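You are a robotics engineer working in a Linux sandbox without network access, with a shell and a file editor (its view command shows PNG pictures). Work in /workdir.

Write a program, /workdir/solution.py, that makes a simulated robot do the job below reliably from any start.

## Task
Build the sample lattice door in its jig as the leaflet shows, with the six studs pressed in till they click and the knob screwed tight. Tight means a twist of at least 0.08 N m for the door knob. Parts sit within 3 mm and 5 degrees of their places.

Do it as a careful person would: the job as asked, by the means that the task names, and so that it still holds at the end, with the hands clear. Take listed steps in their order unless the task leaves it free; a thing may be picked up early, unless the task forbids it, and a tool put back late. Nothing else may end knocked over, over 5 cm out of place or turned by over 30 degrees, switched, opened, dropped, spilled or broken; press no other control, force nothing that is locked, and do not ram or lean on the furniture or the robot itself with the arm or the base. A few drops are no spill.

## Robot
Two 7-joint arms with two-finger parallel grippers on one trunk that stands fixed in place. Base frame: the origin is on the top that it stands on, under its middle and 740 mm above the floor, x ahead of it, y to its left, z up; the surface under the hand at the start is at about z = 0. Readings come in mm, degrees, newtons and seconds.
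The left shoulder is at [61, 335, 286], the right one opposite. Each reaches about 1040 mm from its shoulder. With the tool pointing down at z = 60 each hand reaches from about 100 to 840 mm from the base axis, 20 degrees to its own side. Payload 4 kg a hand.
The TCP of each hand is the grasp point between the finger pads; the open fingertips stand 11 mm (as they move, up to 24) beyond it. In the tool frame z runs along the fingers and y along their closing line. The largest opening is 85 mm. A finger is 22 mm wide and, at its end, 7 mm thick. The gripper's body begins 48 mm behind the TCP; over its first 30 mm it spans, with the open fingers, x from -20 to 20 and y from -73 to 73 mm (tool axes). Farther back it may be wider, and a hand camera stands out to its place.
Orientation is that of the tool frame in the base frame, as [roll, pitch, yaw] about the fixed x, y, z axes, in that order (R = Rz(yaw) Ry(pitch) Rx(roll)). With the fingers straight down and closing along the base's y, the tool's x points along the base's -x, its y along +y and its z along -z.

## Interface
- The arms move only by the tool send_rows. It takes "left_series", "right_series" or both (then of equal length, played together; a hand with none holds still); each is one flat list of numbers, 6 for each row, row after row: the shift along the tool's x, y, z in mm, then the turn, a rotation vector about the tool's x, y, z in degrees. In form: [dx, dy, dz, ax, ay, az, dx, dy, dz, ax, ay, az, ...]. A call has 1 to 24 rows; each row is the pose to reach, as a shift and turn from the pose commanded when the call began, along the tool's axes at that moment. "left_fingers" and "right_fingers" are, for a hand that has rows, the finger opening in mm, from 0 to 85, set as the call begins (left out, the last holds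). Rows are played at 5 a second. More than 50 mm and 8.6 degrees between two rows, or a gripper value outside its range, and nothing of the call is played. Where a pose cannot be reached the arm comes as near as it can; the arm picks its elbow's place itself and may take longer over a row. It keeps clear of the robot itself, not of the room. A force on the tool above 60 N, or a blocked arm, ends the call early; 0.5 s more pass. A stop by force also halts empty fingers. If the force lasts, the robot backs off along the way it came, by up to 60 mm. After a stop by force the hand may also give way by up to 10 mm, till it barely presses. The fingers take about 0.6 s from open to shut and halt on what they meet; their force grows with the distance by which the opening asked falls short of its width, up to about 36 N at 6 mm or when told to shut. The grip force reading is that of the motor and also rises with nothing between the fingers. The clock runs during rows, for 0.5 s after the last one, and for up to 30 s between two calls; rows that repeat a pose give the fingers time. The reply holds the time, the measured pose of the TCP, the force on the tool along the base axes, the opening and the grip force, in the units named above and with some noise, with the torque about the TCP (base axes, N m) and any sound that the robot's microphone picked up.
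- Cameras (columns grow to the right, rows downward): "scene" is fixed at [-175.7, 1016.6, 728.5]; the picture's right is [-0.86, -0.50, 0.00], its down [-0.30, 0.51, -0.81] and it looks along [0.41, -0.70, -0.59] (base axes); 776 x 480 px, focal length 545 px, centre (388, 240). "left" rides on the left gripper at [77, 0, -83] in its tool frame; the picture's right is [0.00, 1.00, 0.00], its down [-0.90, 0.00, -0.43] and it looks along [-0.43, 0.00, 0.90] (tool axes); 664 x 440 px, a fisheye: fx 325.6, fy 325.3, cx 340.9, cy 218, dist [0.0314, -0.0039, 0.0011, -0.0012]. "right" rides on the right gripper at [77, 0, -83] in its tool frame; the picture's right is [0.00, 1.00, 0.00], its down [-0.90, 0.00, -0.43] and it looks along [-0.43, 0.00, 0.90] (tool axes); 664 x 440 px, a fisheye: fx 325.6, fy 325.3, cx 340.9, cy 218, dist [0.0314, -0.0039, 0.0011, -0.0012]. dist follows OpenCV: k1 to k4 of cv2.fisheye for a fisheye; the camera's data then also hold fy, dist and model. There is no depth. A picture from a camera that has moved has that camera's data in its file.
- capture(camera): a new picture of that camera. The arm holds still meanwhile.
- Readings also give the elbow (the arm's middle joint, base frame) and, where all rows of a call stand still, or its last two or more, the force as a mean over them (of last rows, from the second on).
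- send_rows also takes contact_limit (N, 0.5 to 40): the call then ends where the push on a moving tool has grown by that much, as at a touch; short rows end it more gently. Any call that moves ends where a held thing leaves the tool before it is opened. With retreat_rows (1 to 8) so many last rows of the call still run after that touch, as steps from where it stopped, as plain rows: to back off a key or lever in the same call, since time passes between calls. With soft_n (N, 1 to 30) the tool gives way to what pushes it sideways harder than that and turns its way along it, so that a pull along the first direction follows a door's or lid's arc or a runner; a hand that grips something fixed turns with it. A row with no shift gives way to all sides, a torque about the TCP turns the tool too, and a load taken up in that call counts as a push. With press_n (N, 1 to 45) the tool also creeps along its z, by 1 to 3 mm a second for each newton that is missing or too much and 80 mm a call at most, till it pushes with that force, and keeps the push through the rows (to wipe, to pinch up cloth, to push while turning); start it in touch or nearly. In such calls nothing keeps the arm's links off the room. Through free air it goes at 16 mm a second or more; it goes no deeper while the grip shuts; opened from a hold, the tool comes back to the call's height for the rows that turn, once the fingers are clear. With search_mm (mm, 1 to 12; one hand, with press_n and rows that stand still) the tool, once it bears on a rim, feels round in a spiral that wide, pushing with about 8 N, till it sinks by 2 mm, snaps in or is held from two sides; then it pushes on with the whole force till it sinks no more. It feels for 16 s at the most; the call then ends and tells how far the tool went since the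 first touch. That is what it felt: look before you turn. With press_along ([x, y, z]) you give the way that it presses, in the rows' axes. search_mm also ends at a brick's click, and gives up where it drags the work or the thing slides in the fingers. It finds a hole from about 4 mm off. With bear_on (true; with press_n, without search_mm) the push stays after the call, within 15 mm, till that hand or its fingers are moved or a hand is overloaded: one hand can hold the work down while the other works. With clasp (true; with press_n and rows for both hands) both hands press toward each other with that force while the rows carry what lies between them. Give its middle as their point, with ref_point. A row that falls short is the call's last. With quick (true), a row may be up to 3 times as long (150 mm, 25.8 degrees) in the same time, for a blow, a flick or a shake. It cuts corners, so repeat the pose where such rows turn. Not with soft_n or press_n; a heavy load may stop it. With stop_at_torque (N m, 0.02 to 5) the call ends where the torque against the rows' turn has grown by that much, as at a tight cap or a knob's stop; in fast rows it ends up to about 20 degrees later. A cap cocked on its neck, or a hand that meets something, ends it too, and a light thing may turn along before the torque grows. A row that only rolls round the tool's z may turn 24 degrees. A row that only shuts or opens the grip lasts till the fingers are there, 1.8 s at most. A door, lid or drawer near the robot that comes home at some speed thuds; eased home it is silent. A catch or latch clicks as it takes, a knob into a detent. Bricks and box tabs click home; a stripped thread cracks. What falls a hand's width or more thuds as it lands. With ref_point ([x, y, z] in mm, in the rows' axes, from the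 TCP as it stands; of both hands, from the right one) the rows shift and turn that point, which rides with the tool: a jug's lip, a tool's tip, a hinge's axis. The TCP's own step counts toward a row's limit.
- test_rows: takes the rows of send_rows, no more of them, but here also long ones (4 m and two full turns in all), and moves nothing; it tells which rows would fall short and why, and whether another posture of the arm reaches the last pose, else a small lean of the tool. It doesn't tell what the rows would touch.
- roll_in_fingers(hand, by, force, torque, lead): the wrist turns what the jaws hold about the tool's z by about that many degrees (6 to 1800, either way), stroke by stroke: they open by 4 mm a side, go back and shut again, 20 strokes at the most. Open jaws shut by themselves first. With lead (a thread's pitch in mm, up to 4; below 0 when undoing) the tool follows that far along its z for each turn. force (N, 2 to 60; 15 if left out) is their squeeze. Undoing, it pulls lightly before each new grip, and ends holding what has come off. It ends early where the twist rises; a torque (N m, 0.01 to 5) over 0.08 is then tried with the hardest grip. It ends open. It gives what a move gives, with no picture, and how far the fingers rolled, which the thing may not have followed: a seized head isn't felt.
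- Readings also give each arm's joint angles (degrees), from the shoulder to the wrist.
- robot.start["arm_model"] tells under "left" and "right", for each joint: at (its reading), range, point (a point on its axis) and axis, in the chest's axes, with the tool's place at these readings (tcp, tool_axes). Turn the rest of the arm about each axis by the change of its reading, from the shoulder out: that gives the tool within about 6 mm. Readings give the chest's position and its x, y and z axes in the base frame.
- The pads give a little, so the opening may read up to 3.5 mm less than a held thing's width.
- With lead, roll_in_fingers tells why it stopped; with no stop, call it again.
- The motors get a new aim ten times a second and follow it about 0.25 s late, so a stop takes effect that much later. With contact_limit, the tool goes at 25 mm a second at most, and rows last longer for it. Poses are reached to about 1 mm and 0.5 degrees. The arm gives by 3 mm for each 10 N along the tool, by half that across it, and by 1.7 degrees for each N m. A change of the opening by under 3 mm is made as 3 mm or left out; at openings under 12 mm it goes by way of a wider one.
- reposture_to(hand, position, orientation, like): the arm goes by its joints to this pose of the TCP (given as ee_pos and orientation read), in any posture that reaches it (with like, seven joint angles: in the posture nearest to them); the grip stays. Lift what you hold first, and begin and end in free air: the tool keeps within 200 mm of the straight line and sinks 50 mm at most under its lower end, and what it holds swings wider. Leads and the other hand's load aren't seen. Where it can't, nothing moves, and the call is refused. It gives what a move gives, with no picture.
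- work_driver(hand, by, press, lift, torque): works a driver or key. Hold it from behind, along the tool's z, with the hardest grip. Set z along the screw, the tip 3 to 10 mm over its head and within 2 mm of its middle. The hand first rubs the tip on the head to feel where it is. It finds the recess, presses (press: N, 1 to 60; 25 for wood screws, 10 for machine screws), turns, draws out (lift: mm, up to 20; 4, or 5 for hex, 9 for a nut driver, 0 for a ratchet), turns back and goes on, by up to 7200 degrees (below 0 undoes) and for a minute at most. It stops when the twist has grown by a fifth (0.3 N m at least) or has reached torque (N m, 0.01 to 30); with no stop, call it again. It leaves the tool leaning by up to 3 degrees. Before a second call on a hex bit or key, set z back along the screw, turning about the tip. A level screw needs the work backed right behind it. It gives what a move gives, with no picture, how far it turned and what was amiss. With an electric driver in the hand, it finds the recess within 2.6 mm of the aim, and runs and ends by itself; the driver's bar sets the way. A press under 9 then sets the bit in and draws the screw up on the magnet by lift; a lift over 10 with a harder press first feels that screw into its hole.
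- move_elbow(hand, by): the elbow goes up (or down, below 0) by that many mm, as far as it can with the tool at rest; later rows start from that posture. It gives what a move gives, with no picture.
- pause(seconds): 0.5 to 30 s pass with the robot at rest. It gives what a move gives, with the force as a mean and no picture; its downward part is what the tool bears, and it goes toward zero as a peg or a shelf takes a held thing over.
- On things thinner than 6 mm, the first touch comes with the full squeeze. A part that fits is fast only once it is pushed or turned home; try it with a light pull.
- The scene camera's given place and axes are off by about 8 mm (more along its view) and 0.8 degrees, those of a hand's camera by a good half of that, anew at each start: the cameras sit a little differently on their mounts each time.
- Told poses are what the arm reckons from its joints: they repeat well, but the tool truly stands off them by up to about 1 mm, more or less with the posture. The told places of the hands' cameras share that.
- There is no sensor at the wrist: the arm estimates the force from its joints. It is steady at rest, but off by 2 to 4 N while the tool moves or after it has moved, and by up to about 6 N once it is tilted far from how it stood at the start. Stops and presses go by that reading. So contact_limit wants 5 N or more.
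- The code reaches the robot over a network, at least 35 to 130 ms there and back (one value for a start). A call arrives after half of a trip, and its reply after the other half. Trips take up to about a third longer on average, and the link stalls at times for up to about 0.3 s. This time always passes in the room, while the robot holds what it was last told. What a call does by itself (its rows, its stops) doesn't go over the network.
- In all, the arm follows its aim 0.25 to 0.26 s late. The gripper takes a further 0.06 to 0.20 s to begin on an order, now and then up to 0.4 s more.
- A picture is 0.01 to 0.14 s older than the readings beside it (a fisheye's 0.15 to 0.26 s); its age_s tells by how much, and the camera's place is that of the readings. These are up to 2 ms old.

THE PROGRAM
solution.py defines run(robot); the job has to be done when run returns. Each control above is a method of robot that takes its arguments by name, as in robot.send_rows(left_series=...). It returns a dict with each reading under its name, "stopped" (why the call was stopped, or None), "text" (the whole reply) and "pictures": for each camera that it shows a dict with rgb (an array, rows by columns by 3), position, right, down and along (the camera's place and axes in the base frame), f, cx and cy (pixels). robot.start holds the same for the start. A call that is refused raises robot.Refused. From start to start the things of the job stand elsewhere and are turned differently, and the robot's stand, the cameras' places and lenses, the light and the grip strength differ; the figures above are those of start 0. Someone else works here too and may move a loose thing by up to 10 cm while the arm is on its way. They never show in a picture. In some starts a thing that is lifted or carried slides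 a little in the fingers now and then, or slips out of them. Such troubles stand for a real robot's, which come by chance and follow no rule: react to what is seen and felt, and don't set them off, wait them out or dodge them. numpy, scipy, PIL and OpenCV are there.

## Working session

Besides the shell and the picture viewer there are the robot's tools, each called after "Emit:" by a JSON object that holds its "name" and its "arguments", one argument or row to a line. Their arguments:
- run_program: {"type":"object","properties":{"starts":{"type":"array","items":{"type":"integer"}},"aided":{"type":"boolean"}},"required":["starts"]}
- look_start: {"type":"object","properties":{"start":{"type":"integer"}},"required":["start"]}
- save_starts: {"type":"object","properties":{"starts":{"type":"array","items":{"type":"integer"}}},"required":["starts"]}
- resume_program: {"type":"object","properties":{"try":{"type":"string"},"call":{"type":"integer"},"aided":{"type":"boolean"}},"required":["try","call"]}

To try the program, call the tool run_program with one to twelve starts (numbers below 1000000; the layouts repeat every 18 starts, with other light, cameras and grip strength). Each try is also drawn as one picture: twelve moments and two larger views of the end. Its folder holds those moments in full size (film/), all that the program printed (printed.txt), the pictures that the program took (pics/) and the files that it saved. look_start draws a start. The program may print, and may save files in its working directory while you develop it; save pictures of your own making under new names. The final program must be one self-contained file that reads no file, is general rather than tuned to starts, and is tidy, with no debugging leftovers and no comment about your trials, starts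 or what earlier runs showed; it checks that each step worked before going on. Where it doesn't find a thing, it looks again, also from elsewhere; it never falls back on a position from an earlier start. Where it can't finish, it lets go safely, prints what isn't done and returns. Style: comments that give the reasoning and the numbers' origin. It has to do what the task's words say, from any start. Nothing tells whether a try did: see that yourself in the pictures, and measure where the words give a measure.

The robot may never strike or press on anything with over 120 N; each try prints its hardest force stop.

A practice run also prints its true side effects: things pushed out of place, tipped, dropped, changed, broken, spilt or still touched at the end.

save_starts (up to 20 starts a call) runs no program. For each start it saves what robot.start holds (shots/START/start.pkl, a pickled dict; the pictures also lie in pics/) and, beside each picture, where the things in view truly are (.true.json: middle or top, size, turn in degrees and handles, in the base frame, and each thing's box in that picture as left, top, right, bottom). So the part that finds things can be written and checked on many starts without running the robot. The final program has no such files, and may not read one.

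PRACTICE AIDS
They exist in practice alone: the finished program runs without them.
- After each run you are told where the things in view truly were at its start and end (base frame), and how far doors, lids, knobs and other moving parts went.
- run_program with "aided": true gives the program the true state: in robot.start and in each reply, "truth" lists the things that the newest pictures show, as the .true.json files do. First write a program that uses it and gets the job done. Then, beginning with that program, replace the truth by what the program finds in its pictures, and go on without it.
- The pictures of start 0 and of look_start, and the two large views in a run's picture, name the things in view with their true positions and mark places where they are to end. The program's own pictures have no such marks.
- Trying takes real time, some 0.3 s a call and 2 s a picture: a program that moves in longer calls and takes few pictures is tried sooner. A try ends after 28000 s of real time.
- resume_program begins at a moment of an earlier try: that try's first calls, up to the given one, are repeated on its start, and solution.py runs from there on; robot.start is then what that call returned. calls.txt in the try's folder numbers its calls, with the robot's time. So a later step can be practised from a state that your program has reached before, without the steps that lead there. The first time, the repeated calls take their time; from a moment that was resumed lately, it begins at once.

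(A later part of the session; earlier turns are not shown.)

Emit:
{"name": "run_program", "arguments": {
  "starts": [0,1,2,3,4,5,7,9,10,13,16,17],
  "aided": true
}}

```text
start 0: the program ran to its end; ended at 3096 s after 1580 calls; force stops 0; side effects: none; picture: runs/018_start0/film.png
truly, at the start (base frame, mm): hinge stile middle [567.0, 529.0, 11.0], turned 92.0 degrees; lock stile middle [479.0, -62.0, 16.0], turned -87.0 degrees; kick rail middle [290.0, 428.0, 10.0], turned 102.0 degrees; lock rail middle [492.0, 288.0, 10.0], turned -178.0 degrees; head rail middle [305.0, 360.0, 10.0], turned -90.0 degrees; muntin middle [165.0, 596.0, 6.0], turned 102.0 degrees; raised panel middle [179.0, -261.0, 9.0], turned 50.0 degrees; long lattice bar middle [404.0, -170.0, 6.0], turned 108.0 degrees; raised panel middle [169.0, -371.0, 9.0], turned 179.0 degrees; long lattice bar middle [429.0, -357.0, 6.0], turned -164.0 degrees; short lattice bar middle [278.0, -131.0, 6.0], turned 79.0 degrees; short lattice bar middle [577.0, -199.0, 6.0], turned 13.0 degrees; short lattice bar middle [95.0, -28.0, 6.0], turned 178.0 degrees; door stud middle [346.0, 525.0, 7.0], turned 164.0 degrees; door stud middle [259.0, 318.0, 7.0], turned 88.0 degrees; door stud middle [474.0, 423.0, 7.0], turned 90.0 degrees
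truly, at the end (base frame, mm): hinge stile middle [399.0, 120.0, 23.0], turned -90.0 degrees; lock stile middle [254.0, 120.0, 28.0], turned -90.0 degrees; kick rail middle [325.0, 274.0, 22.0], turned -90.0 degrees; lock rail middle [325.0, 168.0, 22.0], turned -90.0 degrees; head rail middle [325.0, -36.0, 22.0], turned -90.0 degrees; muntin middle [326.0, 222.0, 33.0], turned 89.0 degrees; raised panel middle [358.0, 221.0, 31.0], turned 90.0 degrees; long lattice bar middle [305.0, 64.0, 28.0], turned 90.0 degrees; raised panel middle [293.0, 221.0, 31.0], turned 90.0 degrees; long lattice bar middle [355.0, 71.0, 29.0], turned -83.0 degrees; short lattice bar middle [325.0, 102.0, 39.0], turned 85.0 degrees; short lattice bar middle [325.0, 63.0, 36.0], turned 89.0 degrees; short lattice bar middle [325.0, 20.0, 33.0], turned -90.0 degrees; door stud middle [396.0, 276.0, 30.0], turned 103.0 degrees; door stud middle [254.0, 165.0, 30.0], turned -24.0 degrees; door stud middle [396.0, -36.0, 30.0], turned -118.0 degrees
Trying again: the lock stile does not go into its place
Trying again: the lock stile does not sit in its place
Trying again: the lock stile does not sit in its place
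Trying again: the lock stile does not sit in its place
Trying again: the lock stile does not sit in its place
Trying again: the lock stile does not sit in its place
Trying again: the left arm was stopped: stopped in row 4 (left hand): the held thing left the tool; the commanded pose is now the measured one
Trying again: the stud has tipped in the fingers
Trying again: the short bar does not go into its place
Trying again: the short bar does not go into its place
Trying again: the short bar does not go into its place
Trying again: the short bar does not go into its place
Trying again: the short bar does not go into its place
Trying again: the short bar does not go into its place
Trying again: the right arm was stopped: stopped in row 5 (right hand): the held thing left the tool; the commanded pose is now the measured one
Trying again: the right arm was stopped: stopped in row 5 (right hand): the held thing left the tool; the commanded pose is now the measured one
Trying again: the short bar does not go into its place
In doubt: a long bar does not seem to sit in its place
In doubt: a short bar does not seem to sit in its place
In doubt: a short bar does not seem to sit in its place
The door is built.

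start 1: the program ran to its end; ended at 3427 s after 1881 calls; force stops 0; side effects: none; picture: runs/018_start1/film.png
truly, at the start (base frame, mm): hinge stile middle [481.0, 518.0, 11.0], turned -91.0 degrees; lock stile middle [488.0, 148.0, 16.0], turned -90.0 degrees; kick rail middle [272.0, 686.0, 10.0], turned -80.0 degrees; lock rail middle [305.0, 622.0, 10.0], turned -90.0 degrees; head rail middle [379.0, 801.0, 10.0], turned 95.0 degrees; muntin middle [280.0, 743.0, 6.0], turned -4.0 degrees; raised panel middle [147.0, -199.0, 9.0], turned -154.0 degrees; long lattice bar middle [378.0, -15.0, 6.0], turned -87.0 degrees; raised panel middle [307.0, -122.0, 9.0], turned 118.0 degrees; long lattice bar middle [535.0, -113.0, 6.0], turned 47.0 degrees; short lattice bar middle [135.0, 142.0, 6.0], turned 164.0 degrees; short lattice bar middle [175.0, 310.0, 6.0], turned 142.0 degrees; short lattice bar middle [265.0, 60.0, 6.0], turned -123.0 degrees; door stud middle [184.0, 568.0, 7.0], turned 147.0 degrees; door stud middle [199.0, 751.0, 7.0], turned -94.0 degrees; door stud middle [541.0, 606.0, 7.0], turned 36.0 degrees
truly, at the end (base frame, mm): hinge stile middle [398.0, 320.0, 23.0], turned -90.0 degrees; lock stile middle [254.0, 320.0, 28.0], turned -90.0 degrees; kick rail middle [325.0, 474.0, 22.0], turned -90.0 degrees; lock rail middle [325.0, 368.0, 22.0], turned -90.0 degrees; head rail middle [325.0, 164.0, 22.0], turned -90.0 degrees; muntin middle [325.0, 421.0, 28.0], turned -90.0 degrees; raised panel middle [293.0, 421.0, 31.0], turned -90.0 degrees; long lattice bar middle [305.0, 254.0, 30.0], turned -90.0 degrees; raised panel middle [357.0, 421.0, 31.0], turned 90.0 degrees; long lattice bar middle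 [345.0, 258.0, 30.0], turned 90.0 degrees; short lattice bar middle [325.0, 262.0, 35.0], turned -90.0 degrees; short lattice bar middle [326.0, 216.0, 38.0], turned 91.0 degrees; short lattice bar middle [325.0, 308.0, 31.0], turned -90.0 degrees; door stud middle [396.0, 164.0, 30.0], turned -75.0 degrees; door stud middle [254.0, 164.0, 30.0], turned 23.0 degrees; door stud middle [254.0, 365.0, 30.0], turned 85.0 degrees
Trying again: the fingers did not close on the stud as they should
Trying again: the hinge stile does not sit in its place
Trying again: the lock stile does not sit in its place
Trying again: the lock rail does not go into its place
Trying again: the head rail does not go into its place
Trying again: the head rail does not go into its place
Trying again: the long bar does not sit in its place
Trying again: the short bar does not go into its place
Trying again: the short bar does not go into its place
Trying again: the short bar does not go into its place
Trying again: the short bar does not go into its place
Trying again: the short bar does not go into its place
Trying again: the short bar does not go into its place
Trying again: the short bar does not go into its place
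Trying again: the short bar does not go into its place
Trying again: the short bar does not go into its place
Trying again: the short bar does not go into its place
Trying again: the short bar does not go into its place
Trying again: the short bar does not go into its place
Trying again: the short bar does not go into its place
Trying again: the short bar does not go into its place
Trying again: the short bar does not go into its place
Trying again: the short bar does not go into its place
Trying again: the short bar does not sit in its place
Trying again: no arm can take a short bar to its place
Trying again: the fingers met something on their way down to the short bar
Trying again: the fingers met something on their way down to the short bar
Stopped: no headway is made
Not done: short bar, knob

start 2: the program ran to its end; ended at 3601 s after 1999 calls; force stops 0; side effects: none; picture: runs/018_start2/film.png
truly, at the start (base frame, mm): hinge stile middle [487.0, 410.0, 11.0], turned -90.0 degrees; lock stile middle [482.0, -19.0, 16.0], turned -85.0 degrees; kick rail middle [305.0, 578.0, 10.0], turned -90.0 degrees; lock rail middle [305.0, 510.0, 10.0], turned -88.0 degrees; head rail middle [308.0, 452.0, 10.0], turned -94.0 degrees; muntin middle [208.0, 674.0, 6.0], turned 152.0 degrees; raised panel middle [237.0, -99.0, 9.0], turned -3.0 degrees; long lattice bar middle [385.0, -88.0, 6.0], turned -92.0 degrees; raised panel middle [251.0, -258.0, 9.0], turned 3.0 degrees; long lattice bar middle [427.0, -83.0, 6.0], turned -90.0 degrees; short lattice bar middle [134.0, 4.0, 6.0], turned 119.0 degrees; short lattice bar middle [330.0, -157.0, 6.0], turned 1.0 degrees; short lattice bar middle [167.0, 134.0, 6.0], turned -28.0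 degrees; door stud middle [552.0, 471.0, 7.0], turned -119.0 degrees; door stud middle [442.0, 390.0, 7.0], turned -173.0 degrees; door stud middle [352.0, 649.0, 7.0], turned -108.0 degrees
truly, at the end (base frame, mm): hinge stile middle [398.0, 220.0, 23.0], turned -90.0 degrees; lock stile middle [254.0, 220.0, 28.0], turned -90.0 degrees; kick rail middle [325.0, 373.0, 22.0], turned -90.0 degrees; lock rail middle [325.0, 268.0, 22.0], turned -90.0 degrees; head rail middle [325.0, 64.0, 22.0], turned -90.0 degrees; muntin middle [324.0, 321.0, 28.0], turned -90.0 degrees; raised panel middle [357.0, 321.0, 31.0], turned -90.0 degrees; long lattice bar middle [305.0, 165.0, 28.0], turned -90.0 degrees; raised panel middle [292.0, 320.0, 31.0], turned -90.0 degrees; long lattice bar middle [344.0, 165.0, 28.0], turned -90.0 degrees; short lattice bar middle [325.0, 122.0, 28.0], turned 90.0 degrees; short lattice bar middle [322.0, 208.0, 35.0], turned 90.0 degrees; short lattice bar middle [325.0, 165.0, 28.0], turned 90.0 degrees; door stud middle [396.0, 265.0, 30.0], turned 62.0 degrees; door stud middle [254.0, 376.0, 30.0], turned 121.0 degrees; door stud middle [254.0, 64.0, 30.0], turned -124.0 degrees
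Trying again: the hinge stile does not sit in its place
Trying again: the lock stile does not go into its place
Trying again: the head rail does not sit in its place
Trying again: the muntin does not go into its place
Trying again: the muntin does not go into its place
Trying again: the long bar does not go into its place
Trying again: the long bar does not go into its place
Trying again: the long bar does not go into its place
Trying again: the long bar does not go into its place
Trying again: the long bar does not go into its place
Trying again: the long bar does not go into its place
Trying again: the long bar does not go into its place
Trying again: the long bar does not go into its place
Trying again: the long bar does not go into its place
Trying again: the long bar does not go into its place
Trying again: the long bar does not go into its place
Trying again: the long bar does not go into its place
Trying again: the long bar does not go into its place
Trying again: the long bar does not go into its place
Trying again: the short bar does not go into its place
Trying again: the short bar does not go into its place
Trying again: the short bar does not go into its place
Trying again: the short bar does not go into its place
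Trying again: the short bar does not go into its place
Trying again: the short bar does not go into its place
In doubt: a short bar does not seem to sit in its place
The door is built.

start 3: the program ran to its end; ended at 1454 s after 683 calls; force stops 0; side effects: none; picture: runs/018_start3/film.png
truly, at the start (base frame, mm): hinge stile middle [484.0, 173.0, 11.0], turned 89.0 degrees; lock stile middle [485.0, -266.0, 16.0], turned -89.0 degrees; kick rail middle [305.0, 278.0, 10.0], turned -90.0 degrees; lock rail middle [303.0, 223.0, 10.0], turned -87.0 degrees; head rail middle [289.0, 166.0, 10.0], turned -92.0 degrees; muntin middle [424.0, 406.0, 6.0], turned -166.0 degrees; raised panel middle [230.0, -450.0, 9.0], turned -6.0 degrees; long lattice bar middle [458.0, -577.0, 6.0], turned 172.0 degrees; raised panel middle [191.0, -562.0, 9.0], turned -166.0 degrees; long lattice bar middle [477.0, -470.0, 6.0], turned -5.0 degrees; short lattice bar middle [440.0, -368.0, 6.0], turned 6.0 degrees; short lattice bar middle [228.0, -322.0, 6.0], turned -111.0 degrees; short lattice bar middle [310.0, -389.0, 6.0], turned -98.0 degrees; door stud middle [161.0, 321.0, 7.0], turned 70.0 degrees; door stud middle [166.0, 103.0, 7.0], turned -157.0 degrees; door stud middle [547.0, 148.0, 7.0], turned 21.0 degrees
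truly, at the end (base frame, mm): hinge stile middle [398.0, -80.0, 23.0], turned -90.0 degrees; lock stile middle [254.0, -80.0, 28.0], turned -90.0 degrees; kick rail middle [325.0, 74.0, 22.0], turned -90.0 degrees; lock rail middle [325.0, -32.0, 22.0], turned -90.0 degrees; head rail middle [325.0, -236.0, 22.0], turned -90.0 degrees; muntin middle [325.0, 21.0, 28.0], turned -90.0 degrees; raised panel middle [293.0, 21.0, 31.0], turned 90.0 degrees; long lattice bar middle [345.0, -135.0, 28.0], turned 90.0 degrees; raised panel middle [358.0, 21.0, 31.0], turned -90.0 degrees; long lattice bar middle [305.0, -135.0, 28.0], turned -90.0 degrees; short lattice bar middle [325.0, -92.0, 28.0], turned 90.0 degrees; short lattice bar middle [325.0, -178.0, 28.0], turned -90.0 degrees; short lattice bar middle [325.0, -135.0, 28.0], turned -90.0 degrees; door stud middle [254.0, -236.0, 30.0], turned -87.0 degrees; door stud middle [396.0, -236.0, 30.0], turned 171.0 degrees; door stud middle [254.0, -35.0, 30.0], turned 115.0 degrees
Trying again: the stud does not find its hole
The door is built.

start 4: the program ran to its end; ended at 1387 s after 670 calls; force stops 0; side effects: none; picture: runs/018_start4/film.png
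truly, at the start (base frame, mm): hinge stile middle [487.0, 210.0, 11.0], turned -90.0 degrees; lock stile middle [465.0, -200.0, 16.0], turned -88.0 degrees; kick rail middle [238.0, 361.0, 10.0], turned -104.0 degrees; lock rail middle [290.0, 501.0, 10.0], turned 99.0 degrees; head rail middle [299.0, 279.0, 10.0], turned -80.0 degrees; muntin middle [458.0, 519.0, 6.0], turned 180.0 degrees; raised panel middle [303.0, -348.0, 9.0], turned 18.0 degrees; long lattice bar middle [385.0, -289.0, 6.0], turned -97.0 degrees; raised panel middle [168.0, -347.0, 9.0], turned 80.0 degrees; long lattice bar middle [422.0, -305.0, 6.0], turned -90.0 degrees; short lattice bar middle [141.0, -84.0, 6.0], turned -56.0 degrees; short lattice bar middle [455.0, -493.0, 6.0], turned 70.0 degrees; short lattice bar middle [224.0, -214.0, 6.0], turned -123.0 degrees; door stud middle [218.0, 439.0, 7.0], turned -1.0 degrees; door stud middle [363.0, 367.0, 7.0], turned 112.0 degrees; door stud middle [444.0, 163.0, 7.0], turned 127.0 degrees
truly, at the end (base frame, mm): hinge stile middle [398.0, 20.0, 23.0], turned -90.0 degrees; lock stile middle [254.0, 20.0, 28.0], turned -90.0 degrees; kick rail middle [325.0, 174.0, 22.0], turned -90.0 degrees; lock rail middle [325.0, 68.0, 22.0], turned -90.0 degrees; head rail middle [325.0, -136.0, 22.0], turned -90.0 degrees; muntin middle [325.0, 121.0, 28.0], turned -90.0 degrees; raised panel middle [357.0, 121.0, 31.0], turned 90.0 degrees; long lattice bar middle [345.0, -35.0, 28.0], turned -90.0 degrees; raised panel middle [293.0, 120.0, 31.0], turned 90.0 degrees; long lattice bar middle [305.0, -35.0, 28.0], turned -90.0 degrees; short lattice bar middle [325.0, -35.0, 28.0], turned -90.0 degrees; short lattice bar middle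 [325.0, 8.0, 28.0], turned 90.0 degrees; short lattice bar middle [325.0, -79.0, 28.0], turned -90.0 degrees; door stud middle [396.0, 176.0, 30.0], turned 62.0 degrees; door stud middle [396.0, -136.0, 30.0], turned -74.0 degrees; door stud middle [254.0, 65.0, 30.0], turned -34.0 degrees
Trying again: the hinge stile does not sit in its place
Trying again: the fingers met something on their way down to the lock rail
The door is built.

start 5: the program ran to its end; ended at 1218 s after 679 calls; force stops 0; side effects: none; picture: runs/018_start5/film.png
truly, at the start (base frame, mm): hinge stile middle [385.0, 810.0, 11.0], turned -91.0 degrees; lock stile middle [392.0, 439.0, 16.0], turned 87.0 degrees; kick rail middle [131.0, 1002.0, 10.0], turned -79.0 degrees; lock rail middle [153.0, 932.0, 10.0], turned -90.0 degrees; head rail middle [177.0, 882.0, 10.0], turned -92.0 degrees; muntin middle [131.0, 1088.0, 6.0], turned -138.0 degrees; raised panel middle [175.0, 280.0, 9.0], turned -13.0 degrees; long lattice bar middle [259.0, 299.0, 6.0], turned -86.0 degrees; raised panel middle [223.0, 110.0, 9.0], turned -16.0 degrees; long lattice bar middle [308.0, 318.0, 6.0], turned -94.0 degrees; short lattice bar middle [-10.0, 532.0, 6.0], turned 158.0 degrees; short lattice bar middle [-35.0, 350.0, 6.0], turned -159.0 degrees; short lattice bar middle [22.0, 127.0, 6.0], turned 62.0 degrees; door stud middle [264.0, 1022.0, 7.0], turned -161.0 degrees; door stud middle [8.0, 788.0, 7.0], turned 102.0 degrees; door stud middle [477.0, 1020.0, 7.0], turned -137.0 degrees
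truly, at the end (base frame, mm): hinge stile middle [298.0, 620.0, 23.0], turned -90.0 degrees; lock stile middle [154.0, 620.0, 28.0], turned -90.0 degrees; kick rail middle [226.0, 774.0, 22.0], turned -90.0 degrees; lock rail middle [225.0, 668.0, 22.0], turned -90.0 degrees; head rail middle [225.0, 464.0, 22.0], turned -90.0 degrees; muntin middle [225.0, 721.0, 28.0], turned -90.0 degrees; raised panel middle [193.0, 721.0, 31.0], turned 90.0 degrees; long lattice bar middle [245.0, 565.0, 28.0], turned -90.0 degrees; raised panel middle [258.0, 721.0, 31.0], turned -90.0 degrees; long lattice bar middle [205.0, 565.0, 28.0], turned -90.0 degrees; short lattice bar middle [34.0, 589.0, 5.0], turned -41.0 degrees; short lattice bar middle [-35.0, 350.0, 6.0], turned -159.0 degrees; short lattice bar middle [22.0, 127.0, 6.0], turned 62.0 degrees; door stud middle [154.0, 464.0, 30.0], turned 134.0 degrees; door stud middle [154.0, 665.0, 30.0], turned -178.0 degrees; door stud middle [154.0, 776.0, 30.0], turned -130.0 degrees
Trying again: the fingers did not close on the stud as they should
Trying again: the fingers did not close on the stud as they should
Trying again: the head rail does not go into its place
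Trying again: the left arm was stopped: stopped in row 5 (left hand): the held thing left the tool; the commanded pose is now the measured one
Trying again: the fingers did not close on the stud as they should
Trying again: the left arm was stopped: stopped in row 14 (left hand): the held thing left the tool; the commanded pose is now the measured one
Trying again: the left arm was stopped: stopped in row 14 (left hand): the held thing left the tool; the commanded pose is now the measured one
Trying again: the left arm was stopped: stopped in row 6 (left hand): the held thing left the tool; the commanded pose is now the measured one
Trying again: can't multiply sequence by non-int of type 'numpy.bool'
Trying again: can't multiply sequence by non-int of type 'numpy.bool'
Trying again: can't multiply sequence by non-int of type 'numpy.bool'
Trying again: can't multiply sequence by non-int of type 'numpy.bool'
Trying again: can't multiply sequence by non-int of type 'numpy.bool'
Trying again: can't multiply sequence by non-int of type 'numpy.bool'
Trying again: can't multiply sequence by non-int of type 'numpy.bool'
Trying again: can't multiply sequence by non-int of type 'numpy.bool'
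Trying again: can't multiply sequence by non-int of type 'numpy.bool'
Trying again: can't multiply sequence by non-int of type 'numpy.bool'
Trying again: can't multiply sequence by non-int of type 'numpy.bool'
Trying again: can't multiply sequence by non-int of type 'numpy.bool'
Trying again: can't multiply sequence by non-int of type 'numpy.bool'
Trying again: can't multiply sequence by non-int of type 'numpy.bool'
Trying again: can't multiply sequence by non-int of type 'numpy.bool'
Trying again: can't multiply sequence by non-int of type 'numpy.bool'
Trying again: can't multiply sequence by non-int of type 'numpy.bool'
Trying again: can't multiply sequence by non-int of type 'numpy.bool'
Trying again: can't multiply sequence by non-int of type 'numpy.bool'
Trying again: can't multiply sequence by non-int of type 'numpy.bool'
Trying again: can't multiply sequence by non-int of type 'numpy.bool'
Trying again: can't multiply sequence by non-int of type 'numpy.bool'
Stopped: can't multiply sequence by non-int of type 'numpy.bool'
Not done: short bar, short bar, short bar, knob

start 7: the program ran to its end; ended at 2131 s after 1001 calls; force stops 0; side effects: none; picture: runs/018_start7/film.png
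truly, at the start (base frame, mm): hinge stile middle [480.0, 333.0, 11.0], turned -91.0 degrees; lock stile middle [476.0, -104.0, 16.0], turned -89.0 degrees; kick rail middle [296.0, 474.0, 10.0], turned -88.0 degrees; lock rail middle [305.0, 422.0, 10.0], turned -90.0 degrees; head rail middle [278.0, 364.0, 10.0], turned -92.0 degrees; muntin middle [345.0, 540.0, 6.0], turned 11.0 degrees; raised panel middle [342.0, -244.0, 9.0], turned 169.0 degrees; long lattice bar middle [193.0, 100.0, 6.0], turned 91.0 degrees; raised panel middle [272.0, -409.0, 9.0], turned 156.0 degrees; long lattice bar middle [418.0, -304.0, 6.0], turned -86.0 degrees; short lattice bar middle [352.0, -152.0, 6.0], turned 115.0 degrees; short lattice bar middle [178.0, -265.0, 6.0], turned 77.0 degrees; short lattice bar middle [138.0, -102.0, 6.0], turned -142.0 degrees; door stud middle [144.0, 530.0, 7.0], turned -64.0 degrees; door stud middle [326.0, 592.0, 7.0], turned 166.0 degrees; door stud middle [491.0, 579.0, 7.0], turned -47.0 degrees
truly, at the end (base frame, mm): hinge stile middle [398.0, 120.0, 23.0], turned -90.0 degrees; lock stile middle [254.0, 120.0, 28.0], turned -90.0 degrees; kick rail middle [325.0, 273.0, 22.0], turned -90.0 degrees; lock rail middle [325.0, 167.0, 22.0], turned -90.0 degrees; head rail middle [325.0, -36.0, 22.0], turned -90.0 degrees; muntin middle [325.0, 220.0, 28.0], turned -90.0 degrees; raised panel middle [357.0, 221.0, 31.0], turned 90.0 degrees; long lattice bar middle [305.0, 64.0, 28.0], turned 90.0 degrees; raised panel middle [292.0, 220.0, 31.0], turned 90.0 degrees; long lattice bar middle [345.0, 64.0, 28.0], turned -90.0 degrees; short lattice bar middle [325.0, 108.0, 28.0], turned 90.0 degrees; short lattice bar middle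 [325.0, 21.0, 28.0], turned 90.0 degrees; short lattice bar middle [325.0, 64.0, 28.0], turned -90.0 degrees; door stud middle [254.0, 165.0, 30.0], turned -69.0 degrees; door stud middle [396.0, 276.0, 30.0], turned 110.0 degrees; door stud middle [254.0, 276.0, 30.0], turned 30.0 degrees
Trying again: the lock stile does not sit in its place
Trying again: the lock stile does not sit in its place
Trying again: the lock stile does not sit in its place
Trying again: the hinge stile does not sit in its place
Trying again: the hinge stile does not sit in its place
Trying again: the fingers met something on their way down to the head rail
Trying again: the head rail does not sit in its place
Trying again: the head rail does not sit in its place
The door is built.

start 9: the program ran to its end; ended at 1957 s after 1061 calls; force stops 0; side effects: none; picture: runs/018_start9/film.png
truly, at the start (base frame, mm): hinge stile middle [542.0, 593.0, 11.0], turned -98.0 degrees; lock stile middle [427.0, -71.0, 16.0], turned -90.0 degrees; kick rail middle [75.0, 506.0, 10.0], turned -16.0 degrees; lock rail middle [260.0, 474.0, 10.0], turned -86.0 degrees; head rail middle [225.0, 400.0, 10.0], turned -92.0 degrees; muntin middle [195.0, 592.0, 6.0], turned -106.0 degrees; raised panel middle [227.0, -238.0, 9.0], turned -21.0 degrees; long lattice bar middle [313.0, -185.0, 6.0], turned -85.0 degrees; raised panel middle [193.0, -367.0, 9.0], turned -178.0 degrees; long lattice bar middle [374.0, -196.0, 6.0], turned -97.0 degrees; short lattice bar middle [129.0, 89.0, 6.0], turned 180.0 degrees; short lattice bar middle [197.0, -114.0, 6.0], turned 46.0 degrees; short lattice bar middle [125.0, -18.0, 6.0], turned -103.0 degrees; door stud middle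 [421.0, 662.0, 7.0], turned -62.0 degrees; door stud middle [439.0, 488.0, 7.0], turned -124.0 degrees; door stud middle [442.0, 288.0, 7.0], turned -152.0 degrees
truly, at the end (base frame, mm): hinge stile middle [348.0, 170.0, 23.0], turned -90.0 degrees; lock stile middle [204.0, 170.0, 28.0], turned -90.0 degrees; kick rail middle [275.0, 324.0, 22.0], turned -90.0 degrees; lock rail middle [275.0, 218.0, 22.0], turned -90.0 degrees; head rail middle [275.0, 14.0, 22.0], turned -90.0 degrees; muntin middle [275.0, 271.0, 28.0], turned 90.0 degrees; raised panel middle [307.0, 271.0, 31.0], turned -90.0 degrees; long lattice bar middle [299.0, 121.0, 29.0], turned -87.0 degrees; raised panel middle [242.0, 271.0, 31.0], turned 90.0 degrees; long lattice bar middle [255.0, 115.0, 28.0], turned -90.0 degrees; short lattice bar middle [112.0, 168.0, 6.0], turned 180.0 degrees; short lattice bar middle [197.0, -114.0, 6.0], turned 46.0 degrees; short lattice bar middle [419.0, 172.0, 5.0], turned -1.0 degrees; door stud middle [346.0, 215.0, 30.0], turned 71.0 degrees; door stud middle [204.0, 215.0, 30.0], turned -77.0 degrees; door stud middle [346.0, 326.0, 30.0], turned 36.0 degrees
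Trying again: the left arm was stopped: stopped in row 7 (left hand): the held thing left the tool; the commanded pose is now the measured one
Trying again: the long bar does not sit in its place
Trying again: the short bar does not go into its place
Trying again: the short bar does not go into its place
Trying again: the short bar does not go into its place
Trying again: the short bar does not go into its place
Trying again: the short bar does not go into its place
Trying again: the short bar does not go into its place
Trying again: the short bar does not go into its place
Trying again: the short bar does not go into its place
Trying again: the short bar does not go into its place
Trying again: the right arm was stopped: stopped in row 4 (right hand): the held thing left the tool; the commanded pose is now the measured one
Trying again: can't multiply sequence by non-int of type 'numpy.bool'
Trying again: can't multiply sequence by non-int of type 'numpy.bool'
Trying again: can't multiply sequence by non-int of type 'numpy.bool'
Trying again: can't multiply sequence by non-int of type 'numpy.bool'
Trying again: can't multiply sequence by non-int of type 'numpy.bool'
Trying again: can't multiply sequence by non-int of type 'numpy.bool'
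Trying again: can't multiply sequence by non-int of type 'numpy.bool'
Trying again: can't multiply sequence by non-int of type 'numpy.bool'
Trying again: can't multiply sequence by non-int of type 'numpy.bool'
Trying again: can't multiply sequence by non-int of type 'numpy.bool'
Trying again: can't multiply sequence by non-int of type 'numpy.bool'
Trying again: can't multiply sequence by non-int of type 'numpy.bool'
Trying again: can't multiply sequence by non-int of type 'numpy.bool'
Stopped: can't multiply sequence by non-int of type 'numpy.bool'
Not done: short bar, short bar, short bar, knob

start 10: the program ran to its end; ended at 1312 s after 617 calls; force stops 0; side effects: none; picture: runs/018_start10/film.png
truly, at the start (base frame, mm): hinge stile middle [498.0, 709.0, 11.0], turned -88.0 degrees; lock stile middle [489.0, 351.0, 16.0], turned -85.0 degrees; kick rail middle [296.0, 883.0, 10.0], turned -85.0 degrees; lock rail middle [308.0, 823.0, 10.0], turned -88.0 degrees; head rail middle [305.0, 760.0, 10.0], turned -90.0 degrees; muntin middle [226.0, 975.0, 6.0], turned -35.0 degrees; raised panel middle [310.0, 114.0, 9.0], turned -168.0 degrees; long lattice bar middle [385.0, 168.0, 6.0], turned -91.0 degrees; raised panel middle [96.0, 164.0, 9.0], turned -51.0 degrees; long lattice bar middle [424.0, 165.0, 6.0], turned -95.0 degrees; short lattice bar middle [170.0, 335.0, 6.0], turned 35.0 degrees; short lattice bar middle [271.0, 210.0, 6.0], turned -108.0 degrees; short lattice bar middle [221.0, 8.0, 6.0], turned -76.0 degrees; door stud middle [412.0, 989.0, 7.0], turned -164.0 degrees; door stud middle [142.0, 727.0, 7.0], turned 46.0 degrees; door stud middle [435.0, 706.0, 7.0], turned -106.0 degrees
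truly, at the end (base frame, mm): hinge stile middle [398.0, 520.0, 23.0], turned -90.0 degrees; lock stile middle [254.0, 520.0, 28.0], turned -90.0 degrees; kick rail middle [325.0, 674.0, 22.0], turned -90.0 degrees; lock rail middle [325.0, 568.0, 22.0], turned -90.0 degrees; head rail middle [325.0, 364.0, 22.0], turned -90.0 degrees; muntin middle [325.0, 621.0, 28.0], turned -90.0 degrees; raised panel middle [358.0, 621.0, 31.0], turned -90.0 degrees; long lattice bar middle [345.0, 464.0, 28.0], turned -90.0 degrees; raised panel middle [292.0, 621.0, 31.0], turned -90.0 degrees; long lattice bar middle [305.0, 465.0, 28.0], turned -90.0 degrees; short lattice bar middle [325.0, 421.0, 28.0], turned 90.0 degrees; short lattice bar middle [325.0, 464.0, 28.0], turned -90.0 degrees; short lattice bar middle [325.0, 508.0, 28.0], turned -90.0 degrees; door stud middle [254.0, 364.0, 30.0], turned 111.0 degrees; door stud middle [254.0, 565.0, 30.0], turned 45.0 degrees; door stud middle [396.0, 364.0, 30.0], turned 154.0 degrees
Trying again: the fingers met something on their way down to the hinge stile
The door is built.

start 13: the program ran to its end; ended at 478 s after 115 calls; force stops 0; side effects: none; picture: runs/018_start13/film.png
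truly, at the start (base frame, mm): hinge stile middle [476.0, 530.0, 11.0], turned 91.0 degrees; lock stile middle [481.0, 31.0, 16.0], turned -89.0 degrees; kick rail middle [362.0, 651.0, 10.0], turned 2.0 degrees; lock rail middle [305.0, 522.0, 10.0], turned -90.0 degrees; head rail middle [291.0, 443.0, 11.0], turned -73.0 degrees; muntin middle [83.0, 479.0, 6.0], turned 71.0 degrees; raised panel middle [327.0, -270.0, 9.0], turned 87.0 degrees; long lattice bar middle [376.0, -87.0, 6.0], turned -91.0 degrees; raised panel middle [121.0, -235.0, 9.0], turned -157.0 degrees; long lattice bar middle [589.0, -165.0, 6.0], turned -109.0 degrees; short lattice bar middle [276.0, -53.0, 6.0], turned -81.0 degrees; short lattice bar middle [138.0, 105.0, 6.0], turned 10.0 degrees; short lattice bar middle [267.0, -152.0, 6.0], turned 174.0 degrees; door stud middle [577.0, 684.0, 7.0], turned -173.0 degrees; door stud middle [565.0, 556.0, 7.0], turned -2.0 degrees; door stud middle [253.0, 697.0, 7.0], turned -113.0 degrees
truly, at the end (base frame, mm): hinge stile middle [476.0, 530.0, 11.0], turned 91.0 degrees; lock stile middle [465.0, 139.0, 12.0], turned -90.0 degrees; kick rail middle [362.0, 651.0, 10.0], turned 2.0 degrees; lock rail middle [305.0, 522.0, 10.0], turned -90.0 degrees; head rail middle [291.0, 443.0, 11.0], turned -73.0 degrees; muntin middle [83.0, 479.0, 6.0], turned 71.0 degrees; raised panel middle [327.0, -270.0, 9.0], turned 87.0 degrees; long lattice bar middle [376.0, -87.0, 6.0], turned -91.0 degrees; raised panel middle [121.0, -235.0, 9.0], turned -157.0 degrees; long lattice bar middle [589.0, -165.0, 6.0], turned -109.0 degrees; short lattice bar middle [276.0, -53.0, 6.0], turned -81.0 degrees; short lattice bar middle [138.0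, 105.0, 6.0], turned 10.0 degrees; short lattice bar middle [267.0, -152.0, 6.0], turned 174.0 degrees; door stud middle [577.0, 684.0, 7.0], turned -173.0 degrees; door stud middle [565.0, 556.0, 7.0], turned -2.0 degrees; door stud middle [253.0, 697.0, 7.0], turned -113.0 degrees
Trying again: the left arm was stopped: stopped in row 5 (left hand): the held thing left the tool; the commanded pose is now the measured one
Trying again: can't multiply sequence by non-int of type 'numpy.bool'
Trying again: can't multiply sequence by non-int of type 'numpy.bool'
Trying again: can't multiply sequence by non-int of type 'numpy.bool'
Trying again: can't multiply sequence by non-int of type 'numpy.bool'
Trying again: can't multiply sequence by non-int of type 'numpy.bool'
Trying again: can't multiply sequence by non-int of type 'numpy.bool'
Trying again: can't multiply sequence by non-int of type 'numpy.bool'
Trying again: can't multiply sequence by non-int of type 'numpy.bool'
Trying again: can't multiply sequence by non-int of type 'numpy.bool'
Trying again: can't multiply sequence by non-int of type 'numpy.bool'
Trying again: can't multiply sequence by non-int of type 'numpy.bool'
Trying again: can't multiply sequence by non-int of type 'numpy.bool'
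Trying again: can't multiply sequence by non-int of type 'numpy.bool'
Trying again: can't multiply sequence by non-int of type 'numpy.bool'
Trying again: can't multiply sequence by non-int of type 'numpy.bool'
Trying again: can't multiply sequence by non-int of type 'numpy.bool'
Stopped: can't multiply sequence by non-int of type 'numpy.bool'
Not done: hinge stile, lock stile, kick rail, lock rail, head rail, stud, stud, stud, stud, stud, stud, muntin, panel, panel, long bar, long bar, short bar, short bar, short bar, knob

start 16: the program ran to its end; ended at 1427 s after 663 calls; force stops 0; side effects: none; picture: runs/018_start16/film.png
truly, at the start (base frame, mm): hinge stile middle [487.0, 210.0, 11.0], turned -90.0 degrees; lock stile middle [485.0, -152.0, 16.0], turned -88.0 degrees; kick rail middle [445.0, 509.0, 10.0], turned 86.0 degrees; lock rail middle [308.0, 319.0, 10.0], turned -84.0 degrees; head rail middle [305.0, 260.0, 10.0], turned -90.0 degrees; muntin middle [170.0, 313.0, 6.0], turned -100.0 degrees; raised panel middle [297.0, -349.0, 9.0], turned 4.0 degrees; long lattice bar middle [369.0, -286.0, 6.0], turned -90.0 degrees; raised panel middle [337.0, -461.0, 9.0], turned -71.0 degrees; long lattice bar middle [503.0, -410.0, 6.0], turned -43.0 degrees; short lattice bar middle [146.0, -86.0, 6.0], turned -35.0 degrees; short lattice bar middle [183.0, -215.0, 6.0], turned -90.0 degrees; short lattice bar middle [252.0, -253.0, 6.0], turned 84.0 degrees; door stud middle [137.0, 228.0, 7.0], turned 39.0 degrees; door stud middle [304.0, 224.0, 7.0], turned 30.0 degrees; door stud middle [441.0, 151.0, 7.0], turned 156.0 degrees
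truly, at the end (base frame, mm): hinge stile middle [398.0, 20.0, 23.0], turned -90.0 degrees; lock stile middle [254.0, 20.0, 28.0], turned -90.0 degrees; kick rail middle [325.0, 174.0, 22.0], turned -90.0 degrees; lock rail middle [325.0, 67.0, 22.0], turned -90.0 degrees; head rail middle [325.0, -136.0, 22.0], turned -90.0 degrees; muntin middle [325.0, 120.0, 28.0], turned -90.0 degrees; raised panel middle [293.0, 121.0, 31.0], turned 90.0 degrees; long lattice bar middle [345.0, -35.0, 28.0], turned -90.0 degrees; raised panel middle [357.0, 120.0, 31.0], turned -90.0 degrees; long lattice bar middle [305.0, -36.0, 28.0], turned -90.0 degrees; short lattice bar middle [325.0, 8.0, 28.0], turned -90.0 degrees; short lattice bar middle [325.0, -79.0, 28.0], turned -90.0 degrees; short lattice bar middle [325.0, -35.0, 28.0], turned 90.0 degrees; door stud middle [254.0, -136.0, 30.0], turned -45.0 degrees; door stud middle [396.0, -136.0, 30.0], turned -54.0 degrees; door stud middle [396.0, 65.0, 30.0], turned -43.0 degrees
Trying again: the right arm was stopped: stopped in row 4 (right hand): the held thing left the tool; the commanded pose is now the measured one
Trying again: the stud is no longer held
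The door is built.

start 17: the program ran to its end; ended at 1368 s after 616 calls; force stops 0; side effects: none; picture: runs/018_start17/film.png
truly, at the start (base frame, mm): hinge stile middle [487.0, 60.0, 11.0], turned -90.0 degrees; lock stile middle [482.0, -310.0, 16.0], turned -92.0 degrees; kick rail middle [257.0, 238.0, 10.0], turned -90.0 degrees; lock rail middle [292.0, 181.0, 10.0], turned -95.0 degrees; head rail middle [289.0, 111.0, 10.0], turned -89.0 degrees; muntin middle [226.0, 319.0, 6.0], turned 131.0 degrees; raised panel middle [155.0, -481.0, 9.0], turned 32.0 degrees; long lattice bar middle [389.0, -460.0, 6.0], turned -90.0 degrees; raised panel middle [554.0, -543.0, 9.0], turned 67.0 degrees; long lattice bar middle [379.0, -645.0, 6.0], turned 3.0 degrees; short lattice bar middle [217.0, -558.0, 6.0], turned 103.0 degrees; short lattice bar middle [226.0, -396.0, 6.0], turned 89.0 degrees; short lattice bar middle [327.0, -451.0, 6.0], turned 2.0 degrees; door stud middle [527.0, 270.0, 7.0], turned 37.0 degrees; door stud middle [379.0, 300.0, 7.0], turned -114.0 degrees; door stud middle [644.0, 314.0, 7.0], turned -50.0 degrees
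truly, at the end (base frame, mm): hinge stile middle [398.0, -130.0, 23.0], turned -90.0 degrees; lock stile middle [254.0, -130.0, 28.0], turned -90.0 degrees; kick rail middle [325.0, 24.0, 22.0], turned -90.0 degrees; lock rail middle [325.0, -82.0, 22.0], turned -90.0 degrees; head rail middle [325.0, -286.0, 22.0], turned -90.0 degrees; muntin middle [325.0, -24.0, 33.0], turned 90.0 degrees; raised panel middle [293.0, -29.0, 31.0], turned 90.0 degrees; long lattice bar middle [305.0, -185.0, 28.0], turned -90.0 degrees; raised panel middle [358.0, -30.0, 31.0], turned 90.0 degrees; long lattice bar middle [345.0, -185.0, 28.0], turned 90.0 degrees; short lattice bar middle [325.0, -185.0, 28.0], turned 90.0 degrees; short lattice bar middle [325.0, -229.0, 28.0], turned 90.0 degrees; short lattice bar middle [325.0, -142.0, 28.0], turned 90.0 degrees; door stud middle [396.0, -286.0, 30.0], turned 67.0 degrees; door stud middle [254.0, 26.0, 30.0], turned 29.0 degrees; door stud middle [254.0, -85.0, 30.0], turned -34.0 degrees
The door is built.
```

```bash
cd /workdir; tail -3 /tmp/mon.txt; awk '{print $2}' /tmp/mon.txt | sort -n | tail -1; grep -h -A22 "MISHAP Traceback" runs/018_start13/log.txt | head -30; for s in 0 1 2 3 4 5 7 9 10 13 16 17; do echo -n "$s $(stat -c %y runs/018_start$s/log.txt | cut -c12-19); "; done
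```

```text
 461.3 MISHAP Traceback (most recent call last):
  File "solution.py", line 2202, in persist
    action()
    ~~~~~~^^
  File "solution.py", line 2273, in <lambda>
    self.persist(lambda: all(seat.thing and seat.fast for seat in seats), lambda: self.advance(seats), 5 * len(seats) + 8)
                                                                                  ~~~~~~~~~~~~^^^^^^^
  File "solution.py", line 2237, in advance
    self.fit_next(empty, self.parts_for(empty))
    ~~~~~~~~~~~~~^^^^^^^^^^^^^^^^^^^^^^^^^^^^^^
  File "solution.py", line 2119, in fit_next
    plan = self.choose(seats, things)
  File "solution.py", line 2077, in choose
    plan = self.plan_to_roll_over(thing)
  File "solution.py", line 1665, in plan_to_roll_over
    takers, middle = self.takers(thing)[:8], bounds(thing.shape)[1][2] / 2
                     ~~~~~~~~~~~^^^^^^^
  File "solution.py", line 1636, in takers
    options = self.options(thing, [thing.pose], grasps_for(thing.kind, thing.roll, False))
                                                ~~~~~~~~~~^^^^^^^^^^^^^^^^^^^^^^^^^^^^^^^
  File "solution.py", line 1537, in grasps_for
    leans = [(pitch, 0) for pitch in (0, 10, -10, 20, -20, 32, -32, 45, -45)] + [(0, 10), (0, -10)] * (width > 25)
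                                                                                ~~~~~~~~~~~~~~~~~~~~^~~~~~~~~~~~~~
--
 461.3 MISHAP Traceback (most recent call last):
  File "solution.py", line 2202, in persist
    action()
    ~~~~~~^^
  File "solution.py", line 2273, in <lambda>
    self.persist(lambda: all(seat.thing and seat.fast for seat in seats), lambda: self.advance(seats), 5 * len(seats) + 8)
0 21:04:57; 1 22:06:21; 2 22:20:04; 3 19:19:56; 4 19:16:03; 5 19:02:52; 7 19:49:04; 9 19:58:40; 10 19:13:33; 13 18:24:55; 16 19:17:35; 17 19:16:08; tail: cannot open '/tmp/mon.txt' for reading: No such file or directory
awk: fatal: cannot open file `/tmp/mon.txt' for reading: No such file or directory
```

```bash
cd /workdir && cat src/b_shapes.py
```

```text
# ---------------------------------------------------------------------------
# Shapes of the things
# ---------------------------------------------------------------------------

class Blocks:
    """A union of boxes (x0, x1, y0, y1, z0, z1), with round holes (x, y, z) in its top faces."""

    def __init__(self, boxes, holes=(), pitch=2.5):
        self.boxes = np.sort(np.array(boxes, float).reshape(-1, 3, 2), axis=2)
        self.holes = np.array(holes, float).reshape(-1, 3)
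        axes, points, tangents = np.eye(3), [], []
        for box, axis, side_i, side_j in itertools.product(self.boxes, range(3), (0, 1), (0, 1)):
            i, j = (axis + 1) % 3, (axis + 2) % 3
            span = box[axis, 1] - box[axis, 0] - 2
            count = max(1, int(span / pitch))
            edge = np.zeros((count, 3))
            edge[:, axis] = box[axis, 0] + 1 + (np.arange(count) + 0.5) / count * span
            edge[:, i], edge[:, j] = box[i, side_i], box[j, side_j]
            # A real edge has material in one of the four quarters round it, or in three.
            filled = sum(self.contains(edge + 0.2 * (a * axes[i] + b * axes[j])).astype(int)
                         for a in (-1, 1) for b in (-1, 1))
            points += list(edge[filled % 2 == 1])
            tangents += [axes[axis]] * int((filled % 2).sum())
        for hole, angle in itertools.product(self.holes, np.arange(12) * math.pi / 6):
            points.append(hole + HOLE_RADIUS * np.array([math.cos(angle), math.sin(angle), 0]))
            tangents.append([-math.sin(angle), math.cos(angle), 0])
        points, first = np.unique(np.round(points, 2), axis=0, return_index=True)
        self.points, self.tangents = points, np.array(tangents)[first]

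    def contains(self, points):
        points = points[:, None]
        return ((points > self.boxes[..., 0]) & (points < self.boxes[..., 1])).all(2).any(1)

    def outline(self, eye):
        seen = ~self.hides(self.points, eye)
        return self.points[seen], self.tangents[seen]

    def hides(self, points, eye, margin=-0.05):
        way = unit(eye - points)[:, None]
        way = np.where(np.abs(way) < 1e-9, 1e-9, way)
        near = (self.boxes[..., 0] - margin - points[:, None]) / way
        far = (self.boxes[..., 1] + margin - points[:, None]) / way
        enter, leave = np.minimum(near, far).max(2), np.maximum(near, far).min(2)
        return ((leave > enter) & (leave > 0)).any(1)


class Turned:
    """A solid of revolution about the z of the frame `axis`, with a profile (radius, z) from the bottom up."""

    def __init__(self, profile, boxes, axis=at()):
        self.profile, self.axis = np.array(profile, float), axis
        self.boxes = np.sort(np.array(boxes, float).reshape(-1, 3, 2), axis=2)

    def contains(self, points, margin=0.0):
        radii, heights = self.profile.T
        limit = np.interp(points[..., 2], heights + 1e-6 * np.arange(len(heights)), radii)
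        return ((np.hypot(points[..., 0], points[..., 1]) < limit + margin)
                & (points[..., 2] > heights[0] - margin) & (points[..., 2] < heights[-1] + margin))

    def outline(self, eye):
        """The silhouette: where the line of sight grazes a flank or a rim."""
        eye = apply(inverse(self.axis), eye)
        bearing, distance = math.atan2(eye[1], eye[0]), max(math.hypot(eye[0], eye[1]), 1e-6)
        points, tangents = [], []
        for start, end in zip(self.profile, self.profile[1:]):
            along = unit(end - start)
            cosine = (start[0] - along[0] / (along[1] + 1e-9) * (start[1] - eye[2])) / distance
            if abs(cosine) < 1:
                count = max(1, int(length(end - start) / 1.2))
                for k, side in itertools.product(range(count), (-1, 1)):
                    r, z = start + (end - start) * (k + 0.5) / count
                    angle = bearing + side * math.acos(cosine)
                    points.append((r * math.cos(angle), r * math.sin(angle), z))
                    tangents.append((along[0] * math.cos(angle), along[0] * math.sin(angle), along[1]))
        for r, z in self.profile[self.profile[:, 0] > 0]:
            for angle in np.linspace(0, 2 * math.pi, int(4 * r) + 4, endpoint=False):
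                points.append((r * math.cos(angle), r * math.sin(angle), z))
                tangents.append((-math.sin(angle), math.cos(angle), 0))
        points, tangents = np.array(points), np.array(tangents)
        sight = points[:, None] + unit(eye - points)[:, None] * np.arange(-30, 30, 0.4)[:, None]
        grazing = ~self.contains(sight, -0.08).any(1)
        points, tangents, sight = points[grazing], tangents[grazing], sight[grazing]
        # All tangents get the same sense round the silhouette, so that inside and outside are known.
        beside = 0.6 * unit(np.cross(eye - points, tangents))[:, None]
        wrong = self.contains(sight + beside).sum(1) < self.contains(sight - beside).sum(1)
        return apply(self.axis, points), np.where(wrong[:, None], -tangents, tangents) @ self.axis[:3, :3].T

    def hides(self, points, eye, margin=-0.05):
        points, eye = apply(inverse(self.axis), points), apply(inverse(self.axis), eye)
        way = unit(eye - points)
        nearest = ((np.array([0, 0, self.profile[:, 1].mean()]) - points) * way).sum(1)
        reach = np.maximum(nearest[:, None] + np.arange(-20, 20, 1.0), 0)
        return self.contains(points[:, None] + way[:, None] * reach[..., None], margin).any(1)


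def between(start, end, centres, width):
    """The stretches that remain of start..end when notches of that width are cut out."""
    ends = [start] + [centre + side * width / 2 for centre in centres for side in (-1, 1)] + [end]
    return list(zip(ends[::2], ends[1::2]))


# All sizes below were measured on the parts with the hand cameras.  The door's frame has its origin
# in the middle of the jig, x toward the head rail and y toward the hinge stile.  Each part's frame
# lies in the middle of its underside, with x along its length.
HOLE_RADIUS = 2.7
BOARD_TOP = 12.0
LAP_FLOOR = 10.0  # laps, pockets and ledges all lie at half the frame's thickness
FRAME_TOP = 20.0
STILE_Y = 71.0
RAIL_X = (-156.0, -45.0, 156.0)  # kick, lock and head rail
BAR_Y = (-20.0, 20.0)
BAR_X = (12.25, 55.5, 98.75)
PANEL_X, LATTICE_X = -100.5, 55.5
PIN_X, PIN_Y, PIN_TOP = -6.0, -2.8, 31.0
STUD_SHANK, STUD_HEAD = 16.2, 12.0
STUD_AXIS = at(z=7) @ ry(90)  # a stud's frame is that of a lying one, with x from the shank to the head
KNOB_AXIS = at(z=12) @ ry(90) @ at(z=-14.5)  # likewise for a knob that has fallen over


def jig_shape():
    boxes = [(-190, 190, -100, 100, 0, BOARD_TOP),
             (-128, -73, -56.7, 56.7, 11, 16), (-15, 126.2, -56.7, 56.7, 11, 16)]  # the white pads
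    for s in (-1, 1):  # the fences
        boxes += [(s * 170.3, s * 185, -82.5, 82.5, 11, 15),
                  (-130.5, -69.5, s * 85.3, s * 99.5, 11, 15), (29.5, 90.5, s * 85.3, s * 99.5, 11, 15)]
    return Blocks(boxes, pitch=4)


def stile_shape(inner):
    """inner: the side (+1 or -1 along y) that has the pockets for the short bars."""
    boxes = [(-170, 170, -14, 14, 0, LAP_FLOOR), (-141.7, -59.4, -14, 14, 1, FRAME_TOP),
             (-30.5, 141.7, -14 * inner, 7.2 * inner, 1, FRAME_TOP)]
    boxes += [(a, b, -14, 14, 1, FRAME_TOP) for a, b in between(-30.5, 141.7, BAR_X, 10.8)]
    if inner > 0:
        boxes.append((PIN_X - 2, PIN_X + 2, PIN_Y - 2, PIN_Y + 2, 1, PIN_TOP))
    return Blocks(boxes, [(x, 0, LAP_FLOOR) for x in RAIL_X])


def rail_shape(right_side, left_side):
    """Each long side (-y, +y) is "plain" or takes the "muntin" (with the panels' ledge) or the "bars"."""
    boxes = [(-56.8, 56.8, -14, 14, 0, LAP_FLOOR), (-85, 85, -7.2, 7.2, LAP_FLOOR, FRAME_TOP)]
    for s, kind in ((-1, right_side), (1, left_side)):
        centres, width = {"plain": ((), 0), "muntin": ((0,), 16.4), "bars": (BAR_Y, 10.8)}[kind]
        boxes += [(a, b, 0, s * 14, LAP_FLOOR, FRAME_TOP) for a, b in between(-85, 85, centres, width)]
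        if kind == "muntin":
            boxes.append((-56.8, 56.8, 0, s * 19, 0, LAP_FLOOR))
    return Blocks(boxes, [(s * STILE_Y, 0, FRAME_TOP) for s in (-1, 1)])


SHAPES = {
    "hinge stile": stile_shape(-1),
    "lock stile": stile_shape(1),
    "kick rail": rail_shape("muntin", "plain"),
    "lock rail": rail_shape("bars", "muntin"),
    "head rail": rail_shape("plain", "bars"),
    "muntin": Blocks([(-47.7, 47.7, -8, 8, 0, 12)]),
    "panel": Blocks([(-41, 41, -24, 24, 0, 6), (-31.8, 31.8, -14.8, 14.8, 1, 17)]),
    "long bar": Blocks([(-93, 93, -5, 5, 0, 5.6)] + [
        (a, b, -5, 5, 1, 12) for a, b in between(-93, 93, (-43.25, 0, 43.25), 11.2)], pitch=2),
    "short bar": Blocks([(-63.6, 63.6, -5, 5, 5.6, 12)] + [
        (a, b, -5, 5, 0, 11) for a, b in between(-63.6, 63.6, BAR_Y, 11)], pitch=2),
    "stud": Turned([(0, -STUD_SHANK), (1.4, -STUD_SHANK), (2.8, -13.5), (2.8, 0), (6.8, 0), (6.8, 7), (6, 9.8),
                    (3.5, 11.5), (0, STUD_HEAD)],
                   [(-STUD_SHANK, 0, -2.8, 2.8, 4.2, 9.8), (0, STUD_HEAD, -6.8, 6.8, 0, 13.8)], STUD_AXIS),
    "knob": Turned([(0, 0), (6, 0), (6, 14.5), (12, 14.5), (12, 24.5), (10, 26.8), (5.5, 28.5), (0, 29)],
                   [(-6, 6, -6, 6, 0, 14.5), (-12, 12, -12, 12, 14.5, 29)]),
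    # The studs' empty rack is no part of the door, but it lies among the parts and resembles them.
    "rack": Blocks([(-111, 111, -16, 16, 0, 20)]),
    "jig": jig_shape(),
    "leaflet": Blocks([(-210, 210, 0, 0.5, 0, 297)], pitch=6),  # an A3 sheet on a stand
}


def bounds(shape):
    return shape.boxes.min((0, 2)), shape.boxes.max((0, 2))


@functools.lru_cache(None)
def shape_of(kind, roll):
    """The shape of a thing that has rolled over by that angle, again with its frame in its underside."""
    shape = SHAPES[kind]
    if not roll:
        return shape
    ends = apply(rx(roll), bounds(shape))
    pose = KNOB_AXIS if kind == "knob" else at(0, -ends[:, 1].mean(), -ends[:, 2].min()) @ rx(roll)
    boxes = apply(pose, shape.boxes.transpose(0, 2, 1)).transpose(0, 2, 1)
    return Turned(shape.profile, boxes, pose) if kind == "knob" else Blocks(boxes, pitch=2)


def fingertip(opening):
    """How far the fingertips stand beyond the TCP: they swing forward as they close (found by touch)."""
    return float(np.interp(opening, (0, 14, 28, 45, 65, 85), (24.8, 25.0, 24.4, 22.6, 18.6, 11.7)))


def finger_boxes(opening):
    """Both fingers with their linkages, as boxes in the tool frame (one hand seen by the other's camera)."""
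    y, tip = opening / 2, fingertip(opening)
    one = np.array([(-11, 11, y, y + 7, tip - 38, tip),
                    (-8, 8, y + 6, y + 13.5, tip - 38, tip - 9),
                    (-14, 14, y, y + 28, tip - 56, tip - 33),
                    (-20, 20, y + 2, y + 14, -60, tip - 40),
                    (-19, 19, y + 12, 64 + y / 3.5, -72, tip - 56),
                    (-38, 38, 0, 40, -100, -72)])
    return np.vstack([one, one * (1, 1, -1, -1, 1, 1)])
```

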